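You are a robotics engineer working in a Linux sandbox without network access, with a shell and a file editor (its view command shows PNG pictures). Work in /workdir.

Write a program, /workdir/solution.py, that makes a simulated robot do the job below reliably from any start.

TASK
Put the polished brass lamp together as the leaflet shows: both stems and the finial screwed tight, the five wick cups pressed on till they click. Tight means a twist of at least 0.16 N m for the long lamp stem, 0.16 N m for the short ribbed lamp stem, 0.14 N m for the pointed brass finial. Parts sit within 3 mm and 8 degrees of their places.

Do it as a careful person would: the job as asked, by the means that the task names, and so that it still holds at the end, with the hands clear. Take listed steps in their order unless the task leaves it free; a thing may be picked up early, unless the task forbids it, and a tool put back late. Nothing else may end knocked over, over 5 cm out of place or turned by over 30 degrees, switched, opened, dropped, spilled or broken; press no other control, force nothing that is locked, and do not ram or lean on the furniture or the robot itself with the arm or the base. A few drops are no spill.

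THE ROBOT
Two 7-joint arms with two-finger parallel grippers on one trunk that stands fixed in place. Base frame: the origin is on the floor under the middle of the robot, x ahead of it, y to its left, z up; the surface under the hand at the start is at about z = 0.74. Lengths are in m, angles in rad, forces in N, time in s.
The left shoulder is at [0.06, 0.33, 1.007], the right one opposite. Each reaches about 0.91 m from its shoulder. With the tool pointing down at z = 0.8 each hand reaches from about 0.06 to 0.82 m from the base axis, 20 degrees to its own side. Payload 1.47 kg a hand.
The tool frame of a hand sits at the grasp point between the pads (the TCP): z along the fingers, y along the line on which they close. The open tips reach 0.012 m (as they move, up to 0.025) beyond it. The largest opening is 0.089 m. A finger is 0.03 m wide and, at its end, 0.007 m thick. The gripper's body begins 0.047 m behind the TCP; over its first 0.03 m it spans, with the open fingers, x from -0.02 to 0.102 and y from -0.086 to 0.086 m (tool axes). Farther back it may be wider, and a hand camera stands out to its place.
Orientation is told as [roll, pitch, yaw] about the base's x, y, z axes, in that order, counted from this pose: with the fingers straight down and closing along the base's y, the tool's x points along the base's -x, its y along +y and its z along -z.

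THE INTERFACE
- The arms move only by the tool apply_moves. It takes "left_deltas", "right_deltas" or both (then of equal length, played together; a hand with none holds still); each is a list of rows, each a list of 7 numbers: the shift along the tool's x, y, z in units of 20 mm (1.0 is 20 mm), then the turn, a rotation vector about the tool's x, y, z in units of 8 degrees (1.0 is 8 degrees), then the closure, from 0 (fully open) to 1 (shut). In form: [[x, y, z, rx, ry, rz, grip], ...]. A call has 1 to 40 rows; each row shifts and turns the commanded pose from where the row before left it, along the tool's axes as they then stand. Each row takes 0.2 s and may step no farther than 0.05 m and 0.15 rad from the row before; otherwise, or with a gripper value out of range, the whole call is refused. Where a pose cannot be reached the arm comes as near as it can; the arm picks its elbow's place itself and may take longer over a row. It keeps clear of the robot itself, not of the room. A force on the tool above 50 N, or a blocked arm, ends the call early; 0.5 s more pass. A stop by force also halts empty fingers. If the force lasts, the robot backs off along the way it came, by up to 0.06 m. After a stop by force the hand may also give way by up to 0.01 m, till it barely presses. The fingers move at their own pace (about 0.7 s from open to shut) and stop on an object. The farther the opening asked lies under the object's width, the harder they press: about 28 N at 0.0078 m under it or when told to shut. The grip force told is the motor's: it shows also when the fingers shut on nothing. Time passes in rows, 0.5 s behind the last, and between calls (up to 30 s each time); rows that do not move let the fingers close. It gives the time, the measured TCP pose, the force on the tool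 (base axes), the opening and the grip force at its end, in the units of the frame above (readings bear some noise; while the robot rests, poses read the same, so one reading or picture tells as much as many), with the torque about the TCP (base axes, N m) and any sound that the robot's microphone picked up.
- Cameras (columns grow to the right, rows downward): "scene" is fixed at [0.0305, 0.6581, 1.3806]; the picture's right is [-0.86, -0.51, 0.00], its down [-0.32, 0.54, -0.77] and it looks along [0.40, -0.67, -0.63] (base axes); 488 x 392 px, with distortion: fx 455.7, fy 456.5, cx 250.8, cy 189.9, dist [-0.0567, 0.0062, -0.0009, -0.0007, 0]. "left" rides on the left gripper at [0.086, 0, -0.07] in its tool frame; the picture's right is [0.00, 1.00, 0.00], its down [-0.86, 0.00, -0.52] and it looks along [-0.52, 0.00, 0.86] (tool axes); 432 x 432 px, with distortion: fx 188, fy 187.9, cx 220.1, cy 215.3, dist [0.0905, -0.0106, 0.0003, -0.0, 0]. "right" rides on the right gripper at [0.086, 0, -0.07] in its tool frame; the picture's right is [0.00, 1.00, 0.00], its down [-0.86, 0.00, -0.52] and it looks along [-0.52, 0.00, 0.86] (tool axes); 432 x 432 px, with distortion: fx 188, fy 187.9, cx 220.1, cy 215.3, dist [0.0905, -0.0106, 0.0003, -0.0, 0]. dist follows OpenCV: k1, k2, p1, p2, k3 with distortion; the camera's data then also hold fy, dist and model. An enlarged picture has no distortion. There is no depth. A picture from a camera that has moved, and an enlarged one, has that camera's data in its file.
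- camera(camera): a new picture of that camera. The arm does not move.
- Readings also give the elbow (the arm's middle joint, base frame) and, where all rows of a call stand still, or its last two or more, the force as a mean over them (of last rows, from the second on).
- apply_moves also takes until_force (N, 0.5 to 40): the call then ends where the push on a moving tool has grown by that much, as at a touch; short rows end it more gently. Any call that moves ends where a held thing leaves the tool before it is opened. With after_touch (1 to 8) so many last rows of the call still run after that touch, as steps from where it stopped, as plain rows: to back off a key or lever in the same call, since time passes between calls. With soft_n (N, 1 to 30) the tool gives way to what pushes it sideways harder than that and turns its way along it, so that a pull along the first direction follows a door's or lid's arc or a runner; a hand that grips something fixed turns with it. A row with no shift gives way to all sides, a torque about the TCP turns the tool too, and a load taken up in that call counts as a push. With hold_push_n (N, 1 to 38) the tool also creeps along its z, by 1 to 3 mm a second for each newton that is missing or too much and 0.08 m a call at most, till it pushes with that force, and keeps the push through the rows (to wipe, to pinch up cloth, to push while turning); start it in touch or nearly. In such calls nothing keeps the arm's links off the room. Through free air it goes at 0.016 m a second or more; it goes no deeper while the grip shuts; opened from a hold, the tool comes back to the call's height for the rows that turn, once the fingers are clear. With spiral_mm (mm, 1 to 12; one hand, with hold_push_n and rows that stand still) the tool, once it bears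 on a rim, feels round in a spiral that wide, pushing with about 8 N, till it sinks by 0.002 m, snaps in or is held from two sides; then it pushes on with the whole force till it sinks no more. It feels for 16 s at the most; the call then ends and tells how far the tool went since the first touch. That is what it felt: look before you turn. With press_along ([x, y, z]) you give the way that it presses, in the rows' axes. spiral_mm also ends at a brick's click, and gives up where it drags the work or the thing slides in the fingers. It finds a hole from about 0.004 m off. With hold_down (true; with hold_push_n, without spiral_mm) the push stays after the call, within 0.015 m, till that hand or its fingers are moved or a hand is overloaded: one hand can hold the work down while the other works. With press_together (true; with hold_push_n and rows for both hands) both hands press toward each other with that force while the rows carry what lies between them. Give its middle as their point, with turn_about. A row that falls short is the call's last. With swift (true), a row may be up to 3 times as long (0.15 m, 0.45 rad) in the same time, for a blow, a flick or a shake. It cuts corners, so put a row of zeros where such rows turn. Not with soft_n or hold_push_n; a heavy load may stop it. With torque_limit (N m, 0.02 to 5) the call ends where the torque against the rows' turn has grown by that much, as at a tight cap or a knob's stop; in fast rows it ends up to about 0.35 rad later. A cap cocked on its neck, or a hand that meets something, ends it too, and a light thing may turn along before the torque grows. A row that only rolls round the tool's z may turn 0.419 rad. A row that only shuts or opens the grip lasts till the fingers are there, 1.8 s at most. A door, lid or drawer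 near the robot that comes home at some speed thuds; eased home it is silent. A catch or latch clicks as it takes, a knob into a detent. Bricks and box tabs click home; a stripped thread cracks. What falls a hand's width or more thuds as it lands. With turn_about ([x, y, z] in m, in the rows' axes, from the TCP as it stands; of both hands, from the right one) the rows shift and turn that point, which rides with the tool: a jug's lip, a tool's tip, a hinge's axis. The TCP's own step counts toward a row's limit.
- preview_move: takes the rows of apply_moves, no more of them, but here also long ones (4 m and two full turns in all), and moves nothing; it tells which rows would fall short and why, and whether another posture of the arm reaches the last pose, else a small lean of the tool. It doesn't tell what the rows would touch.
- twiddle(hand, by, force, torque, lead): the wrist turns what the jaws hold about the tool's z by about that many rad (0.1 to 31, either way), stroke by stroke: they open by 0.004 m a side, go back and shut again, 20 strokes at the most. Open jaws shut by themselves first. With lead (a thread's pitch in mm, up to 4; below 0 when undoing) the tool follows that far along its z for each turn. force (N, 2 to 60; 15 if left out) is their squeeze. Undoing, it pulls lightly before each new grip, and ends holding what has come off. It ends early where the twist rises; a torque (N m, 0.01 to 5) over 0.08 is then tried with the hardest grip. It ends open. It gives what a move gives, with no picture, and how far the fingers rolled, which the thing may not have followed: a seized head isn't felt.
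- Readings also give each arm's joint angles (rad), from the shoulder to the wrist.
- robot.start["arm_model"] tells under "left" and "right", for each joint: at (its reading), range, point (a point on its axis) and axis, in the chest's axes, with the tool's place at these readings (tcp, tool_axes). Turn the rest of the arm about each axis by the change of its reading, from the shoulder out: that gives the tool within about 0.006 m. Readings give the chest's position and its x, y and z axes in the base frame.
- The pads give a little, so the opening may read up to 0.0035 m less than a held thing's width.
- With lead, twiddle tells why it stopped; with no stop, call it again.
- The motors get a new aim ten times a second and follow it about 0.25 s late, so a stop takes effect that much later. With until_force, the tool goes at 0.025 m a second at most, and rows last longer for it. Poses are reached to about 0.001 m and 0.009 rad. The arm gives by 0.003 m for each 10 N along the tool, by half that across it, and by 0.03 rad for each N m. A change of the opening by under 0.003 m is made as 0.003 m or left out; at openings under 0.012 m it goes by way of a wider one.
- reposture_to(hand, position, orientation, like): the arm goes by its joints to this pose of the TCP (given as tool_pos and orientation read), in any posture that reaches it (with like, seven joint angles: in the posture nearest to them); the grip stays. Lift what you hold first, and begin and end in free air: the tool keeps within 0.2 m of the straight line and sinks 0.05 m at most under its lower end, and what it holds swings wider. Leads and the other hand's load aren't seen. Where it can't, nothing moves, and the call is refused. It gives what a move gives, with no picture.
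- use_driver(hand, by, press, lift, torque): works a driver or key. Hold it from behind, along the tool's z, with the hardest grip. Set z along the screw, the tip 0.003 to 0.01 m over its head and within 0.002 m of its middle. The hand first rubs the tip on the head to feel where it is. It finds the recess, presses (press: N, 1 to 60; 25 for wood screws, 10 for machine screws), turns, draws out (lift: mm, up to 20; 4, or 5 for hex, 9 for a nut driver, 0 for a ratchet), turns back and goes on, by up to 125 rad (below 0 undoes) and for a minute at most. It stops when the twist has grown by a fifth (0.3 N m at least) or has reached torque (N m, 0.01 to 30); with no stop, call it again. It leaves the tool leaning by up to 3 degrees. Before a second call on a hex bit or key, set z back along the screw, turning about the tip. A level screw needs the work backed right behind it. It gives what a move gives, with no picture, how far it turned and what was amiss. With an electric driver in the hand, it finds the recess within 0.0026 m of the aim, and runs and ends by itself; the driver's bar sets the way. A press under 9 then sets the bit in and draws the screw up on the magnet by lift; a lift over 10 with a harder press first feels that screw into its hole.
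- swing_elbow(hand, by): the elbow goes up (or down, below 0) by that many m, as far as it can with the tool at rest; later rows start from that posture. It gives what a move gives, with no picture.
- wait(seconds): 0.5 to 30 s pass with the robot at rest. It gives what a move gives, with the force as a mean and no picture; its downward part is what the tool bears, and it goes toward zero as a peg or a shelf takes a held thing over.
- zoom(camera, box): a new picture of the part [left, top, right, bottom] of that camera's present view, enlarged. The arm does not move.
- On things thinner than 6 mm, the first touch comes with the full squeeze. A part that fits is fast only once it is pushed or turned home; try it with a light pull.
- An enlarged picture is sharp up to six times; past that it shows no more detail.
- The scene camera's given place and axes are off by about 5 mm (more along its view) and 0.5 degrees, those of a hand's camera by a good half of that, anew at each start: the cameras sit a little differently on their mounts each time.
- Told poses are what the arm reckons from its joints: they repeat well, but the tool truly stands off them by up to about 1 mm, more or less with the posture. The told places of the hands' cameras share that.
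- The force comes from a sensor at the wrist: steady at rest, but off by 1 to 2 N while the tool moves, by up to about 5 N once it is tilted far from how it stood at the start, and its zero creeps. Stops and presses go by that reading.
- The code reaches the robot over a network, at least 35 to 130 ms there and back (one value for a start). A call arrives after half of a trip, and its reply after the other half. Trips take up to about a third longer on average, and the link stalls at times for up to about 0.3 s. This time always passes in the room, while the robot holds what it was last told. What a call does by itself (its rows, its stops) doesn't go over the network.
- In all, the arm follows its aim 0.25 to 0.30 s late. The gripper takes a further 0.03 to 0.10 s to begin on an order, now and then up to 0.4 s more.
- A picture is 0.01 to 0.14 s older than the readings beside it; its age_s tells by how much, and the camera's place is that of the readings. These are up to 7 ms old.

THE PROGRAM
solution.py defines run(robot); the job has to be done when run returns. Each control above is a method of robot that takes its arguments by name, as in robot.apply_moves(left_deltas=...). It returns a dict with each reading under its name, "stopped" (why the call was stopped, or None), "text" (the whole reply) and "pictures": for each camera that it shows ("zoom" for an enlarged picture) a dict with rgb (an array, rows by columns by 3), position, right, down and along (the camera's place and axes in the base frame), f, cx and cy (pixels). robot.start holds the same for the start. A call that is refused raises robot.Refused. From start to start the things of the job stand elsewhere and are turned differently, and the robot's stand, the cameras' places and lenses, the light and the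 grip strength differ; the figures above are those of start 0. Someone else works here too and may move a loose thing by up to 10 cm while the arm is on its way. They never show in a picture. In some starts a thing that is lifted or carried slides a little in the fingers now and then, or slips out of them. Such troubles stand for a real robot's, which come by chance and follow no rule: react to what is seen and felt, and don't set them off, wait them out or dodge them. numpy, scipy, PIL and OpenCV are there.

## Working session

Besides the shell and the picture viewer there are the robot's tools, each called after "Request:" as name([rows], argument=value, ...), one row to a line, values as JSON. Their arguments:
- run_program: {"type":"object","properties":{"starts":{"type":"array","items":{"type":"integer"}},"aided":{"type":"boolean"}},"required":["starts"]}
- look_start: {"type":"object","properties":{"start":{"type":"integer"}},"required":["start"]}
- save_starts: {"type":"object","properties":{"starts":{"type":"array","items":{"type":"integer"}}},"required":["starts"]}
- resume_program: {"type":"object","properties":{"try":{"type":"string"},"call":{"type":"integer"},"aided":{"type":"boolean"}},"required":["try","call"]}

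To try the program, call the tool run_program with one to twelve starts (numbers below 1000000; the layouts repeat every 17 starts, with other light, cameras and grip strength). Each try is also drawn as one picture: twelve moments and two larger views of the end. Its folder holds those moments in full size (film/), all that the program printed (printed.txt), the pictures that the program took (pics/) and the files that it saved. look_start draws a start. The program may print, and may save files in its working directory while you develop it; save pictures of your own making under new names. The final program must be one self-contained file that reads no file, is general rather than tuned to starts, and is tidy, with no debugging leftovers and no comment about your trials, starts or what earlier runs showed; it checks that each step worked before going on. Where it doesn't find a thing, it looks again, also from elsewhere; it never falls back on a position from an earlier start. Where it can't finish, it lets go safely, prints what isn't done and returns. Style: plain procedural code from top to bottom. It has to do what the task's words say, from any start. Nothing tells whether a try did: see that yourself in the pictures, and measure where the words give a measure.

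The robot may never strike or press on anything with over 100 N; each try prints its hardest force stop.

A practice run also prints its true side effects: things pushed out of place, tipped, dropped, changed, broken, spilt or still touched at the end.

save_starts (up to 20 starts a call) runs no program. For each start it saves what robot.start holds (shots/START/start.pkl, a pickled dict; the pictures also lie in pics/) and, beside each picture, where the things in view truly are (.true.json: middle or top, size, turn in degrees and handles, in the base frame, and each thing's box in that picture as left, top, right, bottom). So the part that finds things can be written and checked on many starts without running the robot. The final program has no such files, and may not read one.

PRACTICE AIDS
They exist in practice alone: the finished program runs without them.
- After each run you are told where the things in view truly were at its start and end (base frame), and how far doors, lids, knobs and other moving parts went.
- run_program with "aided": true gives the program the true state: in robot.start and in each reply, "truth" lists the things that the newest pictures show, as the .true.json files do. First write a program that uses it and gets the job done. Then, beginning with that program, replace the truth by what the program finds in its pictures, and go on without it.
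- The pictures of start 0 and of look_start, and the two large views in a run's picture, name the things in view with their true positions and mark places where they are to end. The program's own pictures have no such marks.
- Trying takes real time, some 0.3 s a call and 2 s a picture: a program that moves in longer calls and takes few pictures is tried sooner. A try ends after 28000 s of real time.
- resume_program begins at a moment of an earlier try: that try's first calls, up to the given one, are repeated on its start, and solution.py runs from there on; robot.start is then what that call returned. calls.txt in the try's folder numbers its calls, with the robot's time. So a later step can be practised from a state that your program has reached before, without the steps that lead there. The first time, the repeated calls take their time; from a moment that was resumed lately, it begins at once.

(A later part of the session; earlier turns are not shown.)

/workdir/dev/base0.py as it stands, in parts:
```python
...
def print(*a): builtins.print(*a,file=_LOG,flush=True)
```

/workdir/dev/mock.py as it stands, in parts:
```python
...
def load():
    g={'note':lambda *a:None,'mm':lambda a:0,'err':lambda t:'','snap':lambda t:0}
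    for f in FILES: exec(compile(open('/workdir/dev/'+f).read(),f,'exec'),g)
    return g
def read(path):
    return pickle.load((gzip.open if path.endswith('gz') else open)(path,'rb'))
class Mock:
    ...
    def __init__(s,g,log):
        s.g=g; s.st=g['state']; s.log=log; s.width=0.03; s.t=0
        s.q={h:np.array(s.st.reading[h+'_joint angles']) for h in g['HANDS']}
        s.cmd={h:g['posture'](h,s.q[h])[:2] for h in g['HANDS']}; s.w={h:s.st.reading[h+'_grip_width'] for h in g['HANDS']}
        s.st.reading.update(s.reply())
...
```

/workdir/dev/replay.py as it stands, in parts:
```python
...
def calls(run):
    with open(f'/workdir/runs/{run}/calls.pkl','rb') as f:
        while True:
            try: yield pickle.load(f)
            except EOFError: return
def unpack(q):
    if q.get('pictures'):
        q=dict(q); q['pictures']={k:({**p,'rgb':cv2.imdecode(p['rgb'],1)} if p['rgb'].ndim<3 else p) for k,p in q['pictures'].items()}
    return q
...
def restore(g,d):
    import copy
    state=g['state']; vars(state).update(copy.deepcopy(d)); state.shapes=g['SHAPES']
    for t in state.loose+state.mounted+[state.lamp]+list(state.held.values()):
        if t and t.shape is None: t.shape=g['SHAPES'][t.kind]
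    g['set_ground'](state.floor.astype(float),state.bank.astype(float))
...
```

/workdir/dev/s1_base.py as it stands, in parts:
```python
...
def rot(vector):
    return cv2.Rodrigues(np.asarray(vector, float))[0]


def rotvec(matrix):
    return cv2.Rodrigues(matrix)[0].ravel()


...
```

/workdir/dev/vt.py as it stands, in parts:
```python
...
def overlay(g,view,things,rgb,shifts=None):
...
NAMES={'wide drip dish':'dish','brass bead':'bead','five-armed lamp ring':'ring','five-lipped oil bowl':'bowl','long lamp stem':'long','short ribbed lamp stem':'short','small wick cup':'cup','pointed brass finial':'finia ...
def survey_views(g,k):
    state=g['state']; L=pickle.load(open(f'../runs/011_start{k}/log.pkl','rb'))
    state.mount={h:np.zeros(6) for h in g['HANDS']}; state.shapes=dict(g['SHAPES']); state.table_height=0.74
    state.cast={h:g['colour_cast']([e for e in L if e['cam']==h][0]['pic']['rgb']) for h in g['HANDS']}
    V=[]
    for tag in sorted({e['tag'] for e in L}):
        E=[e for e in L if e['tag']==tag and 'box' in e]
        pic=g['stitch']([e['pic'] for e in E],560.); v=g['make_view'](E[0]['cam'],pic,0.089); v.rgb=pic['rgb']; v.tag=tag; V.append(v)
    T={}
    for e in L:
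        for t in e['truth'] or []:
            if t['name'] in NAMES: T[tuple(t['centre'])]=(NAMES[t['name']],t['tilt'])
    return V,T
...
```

```bash
cd /workdir/dev && cat > d3.py <<'EOF'
from replay import *
from mock import load
g=load(); rot=g['rot']; rotvec=g['rotvec']
def pose(q,h):
    r,p,y=q[h+'_orientation']; return np.array(q[h+'_tool_pos']),rot([0,0,y])@rot([0,p,0])@rot([r,0,0])@g['FINGERS_DOWN']
run=sys.argv[1]; a,b=int(sys.argv[2]),int(sys.argv[3]); cmd={}; prev=None
for i,(n,k,q) in enumerate(calls(run)):
    if i==0: cmd={h:pose(q,h) for h in('left','right')}; prev=q; continue
    if n=='reposture_to': cmd[k['hand']]=pose(q,k['hand']); prev=q
    if n!='apply_moves': continue
    h='left' if 'left_deltas' in k else 'right'; p,R=cmd[h]; p0,R0=p,R
    for row in k[h+'_deltas']: row=np.array(row); p=p+R@row[:3]*0.02; R=R@rot(row[3:6]*np.radians(8))
    m=pose(q,h); cmd[h]=m if q['stopped'] else (p,R)
    if a<=i<=b: print(i,'dcmd',np.round((p-p0)*1e3,1),np.round(rotvec(R@R0.T)*1e3),'dmeas',np.round((m[0]-pose(prev,h)[0])*1e3,1),np.round(rotvec(m[1]@pose(prev,h)[1].T)*1e3),'dq',np.round((np.array(q[h+'_joint angles'])-prev[h+'_joint angles'])*1e3).astype(int),'STOP' if q['stopped'] else '')
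    prev=q
EOF
python3 d3.py 013_start20 818 825;python3 d3.py 013_start20 382 387; python3 d3.py 013_start19 534 536; python3 d3.py 013_start19 462 467
```

```text
818 dcmd [-0.2 -0.2 -0.1] [ 0.  3. -0.] dmeas [-1.  -1.2  0.2] [-1. -1. -1.] dq [3 0 0 0 0 0 1] 
819 dcmd [0. 0. 0.] [   -7.    -5. -1375.] dmeas [ 0.6  0.7 -0.4] [   -1.     6. -1363.] dq [ 458 -497 -787   49  647 -292 4535] 
820 dcmd [0.3 0.3 0.1] [ 1. -6.  0.] dmeas [0.2 0.5 0.4] [  3. -13.  -6.] dq [  0  -7   0  11  -8 -12   2] 
821 dcmd [ 0.  -0.2 -0.3] [-1.  7.  6.] dmeas [-0.1  0.1 -0.7] [5. 9. 1.] dq [  3   7  -2 -11   0  14   0] 
822 dcmd [ 0.1 -0.3  0.4] [-6. -1.  5.] dmeas [ 0.  -1.3  1.6] [-14.  -3.   8.] dq [ -5  -7   2   7  10 -14   3] 
823 dcmd [ 0.2  1.  -1.2] [ 8.  2. -3.] dmeas [ 0.6  1.6 -1.9] [12.  2. -0.] dq [  5   7  -4  -5 -10  12   4] 
824 dcmd [0. 0. 0.] [0. 0. 0.] dmeas [ 0.  -0.1  0.2] [0. 0. 0.] dq [ 0  0 -1 -2  1  0  0] 
825 dcmd [0. 0. 0.] [0. 0. 0.] dmeas [-0.5  0.3  0.1] [1. 2. 0.] dq [2 0 1 0 0 4 0] 
382 dcmd [ -0.5  -0.7 -35.1] [54. 10. -0.] dmeas [ -0.7  -0.5 -34.6] [51.  8. -1.] dq [ 31  56 -16  14 -51 -23  36] 
383 dcmd [ 0.2 -0.1 -0.5] [2. 2. 1.] dmeas [ 1.  -0.3 -1.3] [0. 0. 0.] dq [ 2  3 -1 -1  0 -1  0] 
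384 dcmd [-0.8  0.2  0.8] [2. 2. 1.] dmeas [-0.6  0.4  1.4] [4. 8. 9.] dq [  2   4   0 -11   2  14   7] 
385 dcmd [-0.2 -0.2 -0.6] [-2. -6. -9.] dmeas [-1.2 -0.7 -1.2] [  4. -13.  -9.] dq [  3  -5   0  12 -10 -13   2] 
386 dcmd [1.  0.5 0.6] [-5.  7.  0.] dmeas [0.9 0.9 1.4] [-8.  7.  0.] dq [-7 -4  0  0 10  0 -9] 
387 dcmd [  0.   -0.5 -18.8] [ 3. -0. -0.] dmeas [ 0.5 -0.2 -5.2] [-2. -1. -1.] dq [  2   5  -4   7  -2 -14   0] STOP
534 dcmd [ -3.2   0.2 -36. ] [-5. -5. -0.] dmeas [ -3.7   0.3 -36.3] [-7. -7. -0.] dq [   1    7  -12   97  -11 -114   12] 
535 dcmd [ 0.4 -0.   0.3] [ 2.  2. -0.] dmeas [0.8 0.  0.2] [0. 0. 0.] dq [ 0  3 -2 -3  0  2  0] 
536 dcmd [ -0.4   0.  -17.9] [ 2.  2. -0.] dmeas [ 0.9 -1.1 -5.5] [-1. -0. -0.] dq [  6   7  -5   5  -3 -14   2] STOP
462 dcmd [ -1.7  -0.5 -38.4] [ 7. -3. -0.] dmeas [ -1.5  -0.9 -38.5] [11. -7.  0.] dq [ 26  45 -28  51 -45 -87  35] 
463 dcmd [-0.1  0.4  0.1] [-4.  4. -0.] dmeas [-0.1  0.4  0.2] [ 0. 11. -0.] dq [-3  5  1 -7  7 11 -7] 
464 dcmd [ 0.   0.  -0.1] [-4. -7.  0.] dmeas [-0.2 -0.1  0.4] [ -9. -11.   0.] dq [ -6 -10   2  15   0 -21   0] 
465 dcmd [ 0.2  0.1 -0.5] [ 5.  4. -0.] dmeas [ 0.2 -0.4 -0.6] [0. 0. 0.] dq [ 2  2  0 -1  0  0  0] 
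466 dcmd [0.  0.5 0.1] [ 5.  4. -0.] dmeas [-0.1  1.3 -0.3] [ 9. 11. -0.] dq [  2   7  -2 -13   0  19  -2] 
467 dcmd [  0.1  -0.9 -57.6] [-4. -7. -0.] dmeas [  0.7  -1.1 -50.6] [ 1. -9. -0.] dq [  35   75  -47   44  -59 -119   40] STOP
```

```bash
cd /workdir/dev && W=250 ./lg 013_start18 0 505 'load\|reposture\|twist\|SET\|down' | grep -B3 -A1 "RETRY" | cut -c1-250 | head -48; W=260 ./lg 013_start18 667 760 'twist\|reposture' | head -30;  head -3 ../runs/013_start21/dev.txt | cut -c1-200
```

```text
259/266 gripped 26.4  [-0.3 -0.3 -0.3] [-1.2 0.1 -0.3]
281/283 PICK right cup [0.216 0.165 0.756] t 1.19 s 0.589 1 d 0.012 0
283/285 preview ((right hand would fall short, row 7, 8, 9 (row 7: the arm would meet the other arm; short by 0.022 m and 0.105 rad; no clear posture reaches the last pose from here; it does with the tool turned by [0.157, 0.192, 0.105] rad about ))
283/285 RETRY the cup can't be reached that way
283/285 PICK right cup [0.216 0.165 0.756] t 1.19 s 0.929 1 d 0.012 -0.004
285/287 preview ((right hand would fall short, row 9 (row 9: the arm would meet the other arm; short by 0.095 m and 0.0 rad; no clear posture reaches the last pose from here; it does with the tool turned by [0.0, 0.262, 0.0] rad about the base axe))
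285/287 RETRY the cup can't be reached that way
285/287 PICK right cup [0.216 0.165 0.756] t 1.19 s 1.19 -1 d 0.012 0.006
--
409/391 PICK left dish [0.543 0.235 0.762] t 0.003
416/397 close [0.5 0.3 0.1] ax 0.002 m 0.957 0.2 abs 0.006 ERR[-0.8 0.9 -0] t0/0
426/408 gripped 0  [-1.9 0.9 0.7] [-0.5 -0.5 5.5]
429/410 RETRY the fingers missed the dish
438/429 stock ((dish, [0.474 0.277 0.762], 0, True, 0.989)) missing ()
756/667 PUT long True
760/670 PICK left ring [0.339 0.358 0.764] t 0.002
767/677 close [-0.6 -0.7 -0.1] ax 0.001 m 0.758 0.352 abs 0.144 ERR[4.4 -1.5 -0.4] t0/0
767/677 RETRY the ring is not where it was
776/696 stock ((ring, [0.338 0.358 0.764], 0, True, 0.834)) missing ()
776/696 PICK left ring [0.338 0.358 0.764] t 0
781/702 close [0.5 0.2 0] ax 0.003 m 0.919 0.579 abs 0.016 ERR[5 -0.9 -0.3] t0/0
791/713 gripped 26  [-0.8 0.4 0.1] [0.3 0.2 0.6]
792/714 RETRY the ring slipped out of the fingers
801/733 stock ((ring, [0.341 0.358 0.764], 0, True, 0.833)) missing ()
801/733 PICK left ring [0.341 0.358 0.764] t 0.001
807/739 close [-0 -0.4 -0.1] ax 0.001 m 0.725 0.312 abs 0.09 ERR[4.7 -1.6 -0.4] t0/0
811/744 gripped 26  [0 -0.1 -0] [-0.4 0.1 0.1]
820/752 load [-0.7 0.4 0.4] ax [0.021 0.007] m 0.893 0.188 ERR[4.5 -1.1 -1.2] t1/0 was ERR[4.3 -0.4 -0.8] t0/0
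820/752 load [-0.7 0.4 0.3] ax [0.021 0.009] m 0.895 0.192 ERR[4.6 -1 -1.1] t2/0 was ERR[4.3 -0.4 -0.8] t0/0
820/753 lamp [1.1 1.2] yaw -0.007 m 0.89 0.17 abs 0.013 ERR[0.3 0.1 0.1] t0/0
828/759 lowered 1.9 of 52 [-0.6 -0.9] [0.6 -0.4 -2]
828/759 PUT ring True
17/7 RETRY the arm fell short
28/10 reposture right 0 [-0.586 -0.546 0.017 2.25 0.009 1.44 -0.572]
59/59 Traceback (most recent call last):
```

```bash
cd /workdir/dev && cat > rv.py <<'EOF'
from replay import *
from mock import load,read
from vt import NAMES,overlay
import glob
np.set_printoptions(precision=3,suppress=True,linewidth=200)
def boot(run,tag=None):
    g=load(); f=sorted(glob.glob(f'/workdir/runs/{run}/snap_*'))
    f=[x for x in f if tag is None or int(x.split('snap_')[1][:4])<=tag][-1 if tag else 0]; restore(g,read(f)); return g
def views_from(g,run,a,b):
    V=[];tiles=[];width={};T=None
    for i,(n,k,q) in enumerate(calls(run)):
        if i>b: break
        for h in('left','right'):
            if h+'_grip_width' in q: width[h]=q[h+'_grip_width']
        if q.get('truth'): T=q['truth']
        if i<a or n!='zoom': continue
        p=unpack(q)['pictures']['zoom']; box=k['box']
        if abs(box[2]-box[0]-144)<1e-6 and box[0]%144==0 and box[1]%144==0:
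            tiles.append(p)
            if len(tiles)<6: continue
            p=g['stitch'](tiles,560.); tiles=[]
        v=g['make_view'](k['camera'],p,width[k['camera']]); v.rgb=p['rgb']; v.call=i; V.append(v)
    return V,T
def crop(g,v,point,half,things=(),size=260):
    u,d=g['project'](v,np.array(point)); r=int(half*v.f/d); im=overlay(g,v,things,v.rgb)
    lab=np.dstack([(v.label==2)*255,(v.label==1)*255,(v.label==1)*255]).astype(np.uint8)
    out=[cv2.resize(cv2.getRectSubPix(x,(2*r,2*r),(float(u[0]),float(u[1]))),(size,size)) for x in(im,lab)]
    cv2.putText(out[0],str(v.call),(3,15),0,0.5,(255,255,255),1); return np.vstack(out)
EOF
cat > d4.py <<'EOF'
from rv import *
run='013_start19'; g=boot(run); st=g['state']; V,T=views_from(g,run,0,166)
print([(t.kind,g['middle_of'](t)[:2]) for t in st.loose if t.p[1]<-0.3],st.cast)
P=np.array([0.41,-0.39,0.75]); V2=[v for v in V if g['in_sight'](v,P)]
cv2.imwrite('/tmp/m.png',np.hstack([crop(g,v,P,0.11,st.loose) for v in V2[:5]]))
print(len(V2),[st.table[g['to_cells'](np.array(p))] for p in [(0.416,-0.403),(0.352,-0.385)]])
for i,(n,k,q) in enumerate(calls('013_start21')):
    if i<8 and n!='preview_move': print(i,n,{a:len(b) for a,b in k.items()},q['left_tool_pos'],q['left_joint angles'],q['right_tool_pos'],q['right_joint angles'],q['stopped'],[x for x in q if 'short' in x or 'row' in x])
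EOF
python3 d4.py
```

```text
[('cup', array([ 0.417, -0.402])), ('finial', array([ 0.483, -0.389]))] {'left': array([0.011, 0.058]), 'right': array([ 0.026, -0.025])}
7 [np.True_, np.True_]
0 start {} [0.3718, 0.1257, 1.1064] [1.059, -0.382, -0.375, 1.99, -0.138, 1.508, -2.426] [0.4707, -0.2517, 1.0222] [1.244, -0.358, -0.92, 2.087, -0.293, 1.29, -2.704] None []
1 apply_moves {'left_deltas': 1} [0.3718, 0.1257, 1.1064] [1.059, -0.382, -0.375, 1.99, -0.138, 1.508, -2.426] [0.4707, -0.2517, 1.0222] [1.244, -0.36, -0.92, 2.087, -0.293, 1.29, -2.704] None []
2 apply_moves {'right_deltas': 1} [0.3718, 0.1257, 1.1065] [1.059, -0.382, -0.375, 1.99, -0.138, 1.51, -2.426] [0.4705, -0.2516, 1.0601] [1.239, -0.363, -0.888, 1.986, -0.283, 1.395, -2.707] None []
4 apply_moves {'right_deltas': 1} [0.3717, 0.1257, 1.1064] [1.059, -0.382, -0.375, 1.99, -0.138, 1.508, -2.426] [0.4712, -0.2516, 1.0704] [1.241, -0.358, -0.883, 1.955, -0.276, 1.424, -2.712] None []
5 apply_moves {'right_deltas': 40} [0.3718, 0.1257, 1.1064] [1.058, -0.382, -0.375, 1.99, -0.138, 1.508, -2.426] [0.3932, -0.3875, 1.0694] [0.073, -0.489, -0.19, 2.199, -0.087, 1.424, 1.944] None []
6 apply_moves {'right_deltas': 33} [0.3718, 0.1257, 1.1064] [1.058, -0.382, -0.375, 1.99, -0.138, 1.508, -2.426] [0.349, -0.4656, 1.0698] [-2.848, -1.785, 0.4, 2.03, 1.065, 2.697, 3.06] None []
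7 apply_moves {'right_deltas': 11} [0.3717, 0.1258, 1.1064] [1.058, -0.382, -0.375, 1.99, -0.138, 1.508, -2.426] [0.3489, -0.4656, 1.0698] [-2.848, -1.784, 0.4, 2.032, 1.065, 2.697, 3.06] None []
```

View /tmp/m.png

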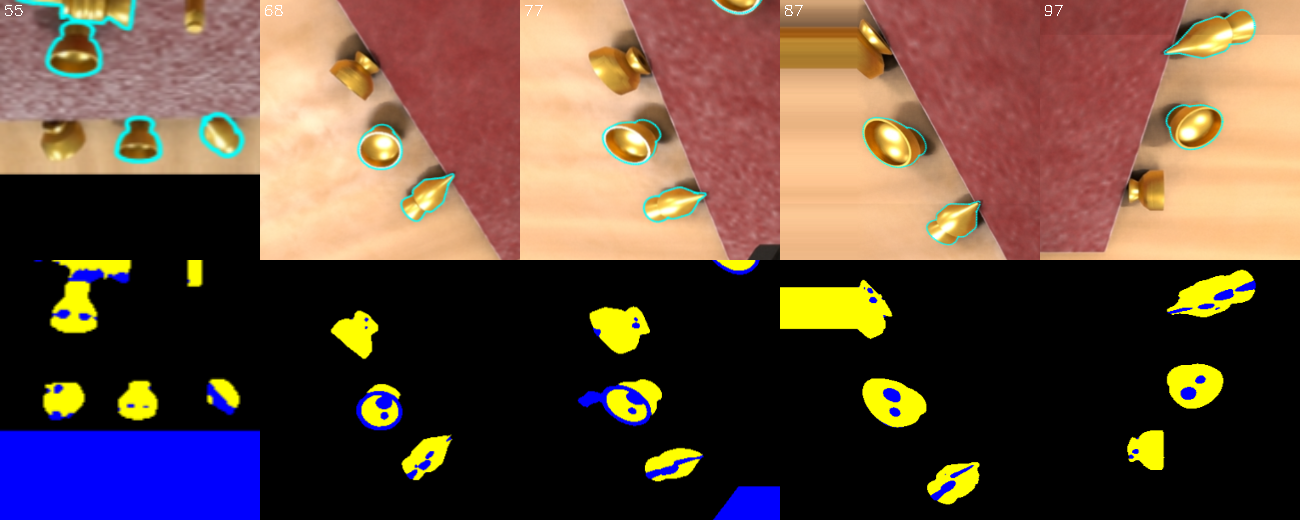

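```bash
cd /workdir/dev && cat > d4.py <<'EOF'
from rv import *
run='013_start19'; g=boot(run); st=g['state']; V,T=views_from(g,run,0,166)
F=g['fit']
def f(thing,views,*a,**k):
    r=F(thing,views,*a,**k)
    if thing.kind=='cup': print(' ',thing.kind,len(views),[v.call for v in views],g['middle_of'](thing),'->',g['middle_of'](r),'t %.2f m %.2f seen %.3f low %.1f'%(g['tilt_of'](r),r.match,r.seen,(g['corners_of'](r)[:,2].min()-st.table_height)*1e3))
    return r
g['fit']=f
R=g['recognise']
def r(p,t,*a): print('rec',p,t); return R(p,t,*a)
g['recognise']=r
print([(t.kind,t.p) for t in g['find_things'](V,st.loose+[st.lamp],['cup'],0.001)])
EOF
python3 d4.py | head -40
```

```text
rec [ 0.356 -0.384  0.759] 0.0131814
  cup 5 [135, 126, 107, 68, 87] [ 0.356 -0.384  0.752] -> [ 0.353 -0.39   0.746] t 0.18 m 0.34 seen 0.170 low -7.3
  cup 5 [135, 126, 107, 68, 87] [ 0.358 -0.39   0.754] -> [ 0.357 -0.391  0.753] t 0.85 m 0.38 seen 0.181 low -2.7
  cup 5 [135, 126, 107, 68, 87] [ 0.361 -0.389  0.754] -> [ 0.357 -0.391  0.754] t 0.94 m 0.34 seen 0.153 low -1.5
  cup 5 [135, 126, 107, 68, 87] [ 0.351 -0.389  0.754] -> [ 0.351 -0.391  0.756] t 1.47 m 0.38 seen 0.159 low 0.5
  cup 5 [135, 126, 107, 68, 87] [ 0.356 -0.39   0.754] -> [ 0.354 -0.391  0.749] t 0.62 m 0.32 seen 0.154 low -6.5
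  cup 5 [135, 126, 107, 68, 87] [ 0.354 -0.39   0.754] -> [ 0.351 -0.391  0.757] t 1.44 m 0.38 seen 0.170 low 1.3
  cup 5 [135, 126, 107, 68, 87] [ 0.35  -0.386  0.754] -> [ 0.35  -0.39   0.751] t 0.97 m 0.31 seen 0.140 low -3.9
  cup 5 [135, 126, 107, 68, 87] [ 0.356 -0.384  0.752] -> [ 0.356 -0.385  0.761] t 2.52 m 0.45 seen 0.222 low 0.7
  cup 5 [135, 126, 107, 68, 87] [ 0.356 -0.385  0.761] -> [ 0.356 -0.384  0.76 ] t 2.43 m 0.44 seen 0.216 low -0.5
[]
```

```bash
cd /workdir/dev; wc -l s?_*.py dev_tail.py; cat build.sh; cat s1_base.py
```

```text
  182 s1_base.py
  207 s2_see.py
  184 s3_find.py
  346 s4_move.py
  174 s5_look.py
  315 s6_work.py
  334 s7_lamp.py
   59 dev_tail.py
 1801 total
#!/bin/bash
cd /workdir/dev; cat s1_base.py s2_see.py s3_find.py s4_move.py s5_look.py s6_work.py s7_lamp.py dev_tail.py > ../solution.py; python3 -m py_compile ../solution.py && wc -l ../solution.py
"""Assemble the brass oil lamp.

The hand cameras find the parts by fitting their outlines. Parts that lie are stood up first;
then each one is taken from above and put on the lamp in the order of the leaflet.
Lengths are in metres, but the outlines of the parts are given in millimetres.
"""
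from types import SimpleNamespace as Record

import cv2
import numpy as np
from scipy import ndimage
from scipy.optimize import least_squares
from scipy.spatial import cKDTree

HANDS = ("left", "right")
SIDE = {"left": 1, "right": -1}
UP = np.array([0.0, 0.0, 1.0])
FINGERS_DOWN = np.diag([-1.0, 1.0, -1.0])
FIFTH = 2 * np.pi / 5

# Outlines as (height, radius).
OUTLINES = {
    "foot": [(0, 67.8), (4, 68.3), (4, 62), (9, 60), (20, 42), (31, 22), (36, 16), (40, 19.5), (46, 16), (46, 4.8),
             (92, 4.8), (94, 3.9)],
    "dish": [(0, 48), (4, 56), (10, 64.2), (10, 12), (20, 12)],
    "bead": [(0, 10.2), (2.3, 13.3), (5, 15), (10, 15.9), (15, 15.1), (17.7, 13.3), (20, 10.2)],
    "long": [(0, 15.6), (3.2, 15.6), (19.7, 8.5), (23.5, 9.2), (28.1, 14.4), (48.3, 14.6), (55.4, 8.5), (62.4, 9.2),
             (66.3, 13.6), (70, 13.9), (70, 4.9), (114, 4.9), (122, 3.9)],
    "ring": [(0, 12.8), (24, 12.8)],
    "short": [(0, 15.7), (3.5, 15.4), (14.8, 9.6), (17.5, 13.6), (37.5, 13.6), (40.3, 10.6), (44, 12.8), (44, 4.9),
              (66, 4.9), (74, 3.9)],
    "cup": [(0, 10.9), (1.8, 10.9), (7.2, 8.2), (12.6, 14.8), (19.2, 17.5), (26, 18.1)],
    "bowl": [(0, 24), (6, 32), (13, 38.3), (13, 12), (22, 12)],
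    "finial": [(0, 12), (2.2, 12), (13.2, 9), (17.2, 13.3), (30.2, 13.3), (46, 4), (56, 1.1)],
}
PEG_OUTLINE = [(1, 2), (3.3, 3.2), (10.5, 3.2), (14, 9), (16, 9), (16, 4), (22, 4), (23.3, 2.8)]
PEG_RADIUS = 0.056
ARM_RADIUS, ARM_HEIGHT = 3.2, 3.3
LIP = [(37.5, -8, 13), (37.5, 8, 13), (43, -2.5, 13), (43, 2.5, 13), (30, 0, 5)]
COUNTS = {"foot": 1, "dish": 1, "bead": 2, "long": 1, "ring": 1, "short": 1, "cup": 5, "bowl": 1, "finial": 1}
# The tilt at which a part rests when it lies on its side.
LYING_TILT = {"long": 1.6, "short": 1.6, "finial": 1.55, "cup": 1.15, "bead": 1.57}

TABLE_HEIGHT = 0.74
BOARD_THICKNESS = 0.012
MAP_CORNER = np.array([0.0, -0.7])
MAP_CELL = 0.002
MAP_SIZE = (500, 700)
LINK_RADIUS = 0.055

BACKGROUND, BRASS, UNKNOWN = 0, 1, 2

state = Record()


class Retry(Exception):
    """Something is not as it was thought to be: look again near the place, then try anew."""

    def __init__(self, reason, place=None):
        super().__init__(reason)
        self.place = place


class Stuck(Exception):
    """The job cannot be finished."""


# ---------------------------------------------------------------- geometry

def rot(vector):
    return cv2.Rodrigues(np.asarray(vector, float))[0]


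def rotvec(matrix):
    return cv2.Rodrigues(matrix)[0].ravel()


def norm(vector):
    return float(np.linalg.norm(vector))


def heading(angle):
    return np.array([np.cos(angle), np.sin(angle), 0.0])


def wrap(angle, period=2 * np.pi):
    return (angle + period / 2) % period - period / 2


def tilt_of(thing):
    return float(np.arccos(np.clip(thing.R[2, 2], -1, 1)))


def yaw_of(thing):
    return float(np.arctan2(thing.R[1, 0], thing.R[0, 0]))


def circle(height, radius, count):
    angles = np.arange(count) * 2 * np.pi / count
    return np.stack([radius * np.cos(angles), radius * np.sin(angles), np.full(count, height)], 1) / 1000


def revolve(outline):
    """The convex pieces of a turned body, and points that cover its skin."""
    outline = np.array(outline, float)
    runs = [[outline[0]]]
    for before, here, after in zip(outline, outline[1:], [*outline[2:], None]):
        runs[-1].append(here)
        if after is not None:
            a, b = here - before, after - here
            if a[0] * b[1] - a[1] * b[0] > 0:
                runs.append([here])
    pieces = [np.vstack([circle(z, r, int(10 * np.sqrt(r))) for z, r in run]) for run in runs]
    closed = np.vstack([[outline[0, 0], 0], outline, [outline[-1, 0], 0]])
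    skin = [circle(z, r, int(4.5 * r) + 1) for a, b in zip(closed, closed[1:])
            for z, r in np.linspace(a, b, int(norm(b - a) / 1.4) + 2)[1:]]
    return pieces, np.vstack(skin)


def make_shape(pieces, skin):
    points = np.vstack(pieces)
    return Record(pieces=pieces, points=points, ends=np.cumsum([0] + [len(p) for p in pieces]), skin=skin,
                  middle=np.array([0, 0, points[:, 2].max() / 2]))


def part_shape(kind):
    pieces, skin = revolve(OUTLINES[kind])
    extras = []
    if kind == "ring":
        extras = [(revolve(PEG_OUTLINE), np.eye(3), [PEG_RADIUS, 0, 0]),
                  (revolve([(0, ARM_RADIUS), (PEG_RADIUS * 1000, ARM_RADIUS)]), rot([0, np.pi / 2, 0]),
                   [0, 0, ARM_HEIGHT / 1000])]
    if kind == "bowl":
        lip = np.array(LIP) / 1000
        extras = [(([lip], np.vstack([np.linspace(a, b, 8) for a in lip for b in lip])), np.eye(3), [0, 0, 0])]
    for k in range(5):
        turn = rot(UP * k * FIFTH)
        for (more_pieces, more_skin), R, p in extras:
            pieces += [(piece @ R.T + p) @ turn.T for piece in more_pieces]
            skin = np.vstack([skin, (more_skin @ R.T + p) @ turn.T])
    return make_shape(pieces, skin)


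SHAPES = {kind: part_shape(kind) for kind in OUTLINES}


def new_thing(kind, p, R):
    """A part with the middle of its base at p and its axis along the last column of R."""
    return Record(kind=kind, shape=state.shapes[kind], p=np.array(p, float), R=R, level=False)


def copy_of(thing, **changes):
    return Record(**{**vars(thing), **changes})


def middle_of(thing):
    return thing.p + thing.R @ thing.shape.middle


def corners_of(thing):
    return thing.shape.points @ thing.R.T + thing.p


def to_cells(points):
    cells = np.round((np.asarray(points)[..., :2] - MAP_CORNER) / MAP_CELL).astype(int)
    return np.clip(cells[..., 0], 0, MAP_SIZE[0] - 1), np.clip(cells[..., 1], 0, MAP_SIZE[1] - 1)


def cell_points(height):
    i, j = np.indices(MAP_SIZE)
    return np.stack([MAP_CORNER[0] + i * MAP_CELL, MAP_CORNER[1] + j * MAP_CELL, np.full(MAP_SIZE, height)], -1)


def box_corners(x, y, z):
    return np.array([(a, b, c) for a in x for b in y for c in z], float)


def tip_reach(width):
    """How far the finger tips stand beyond the TCP at this opening."""
    return float(np.interp(width, [0.032, 0.06, 0.089], [0.025, 0.021, 0.012]))
```

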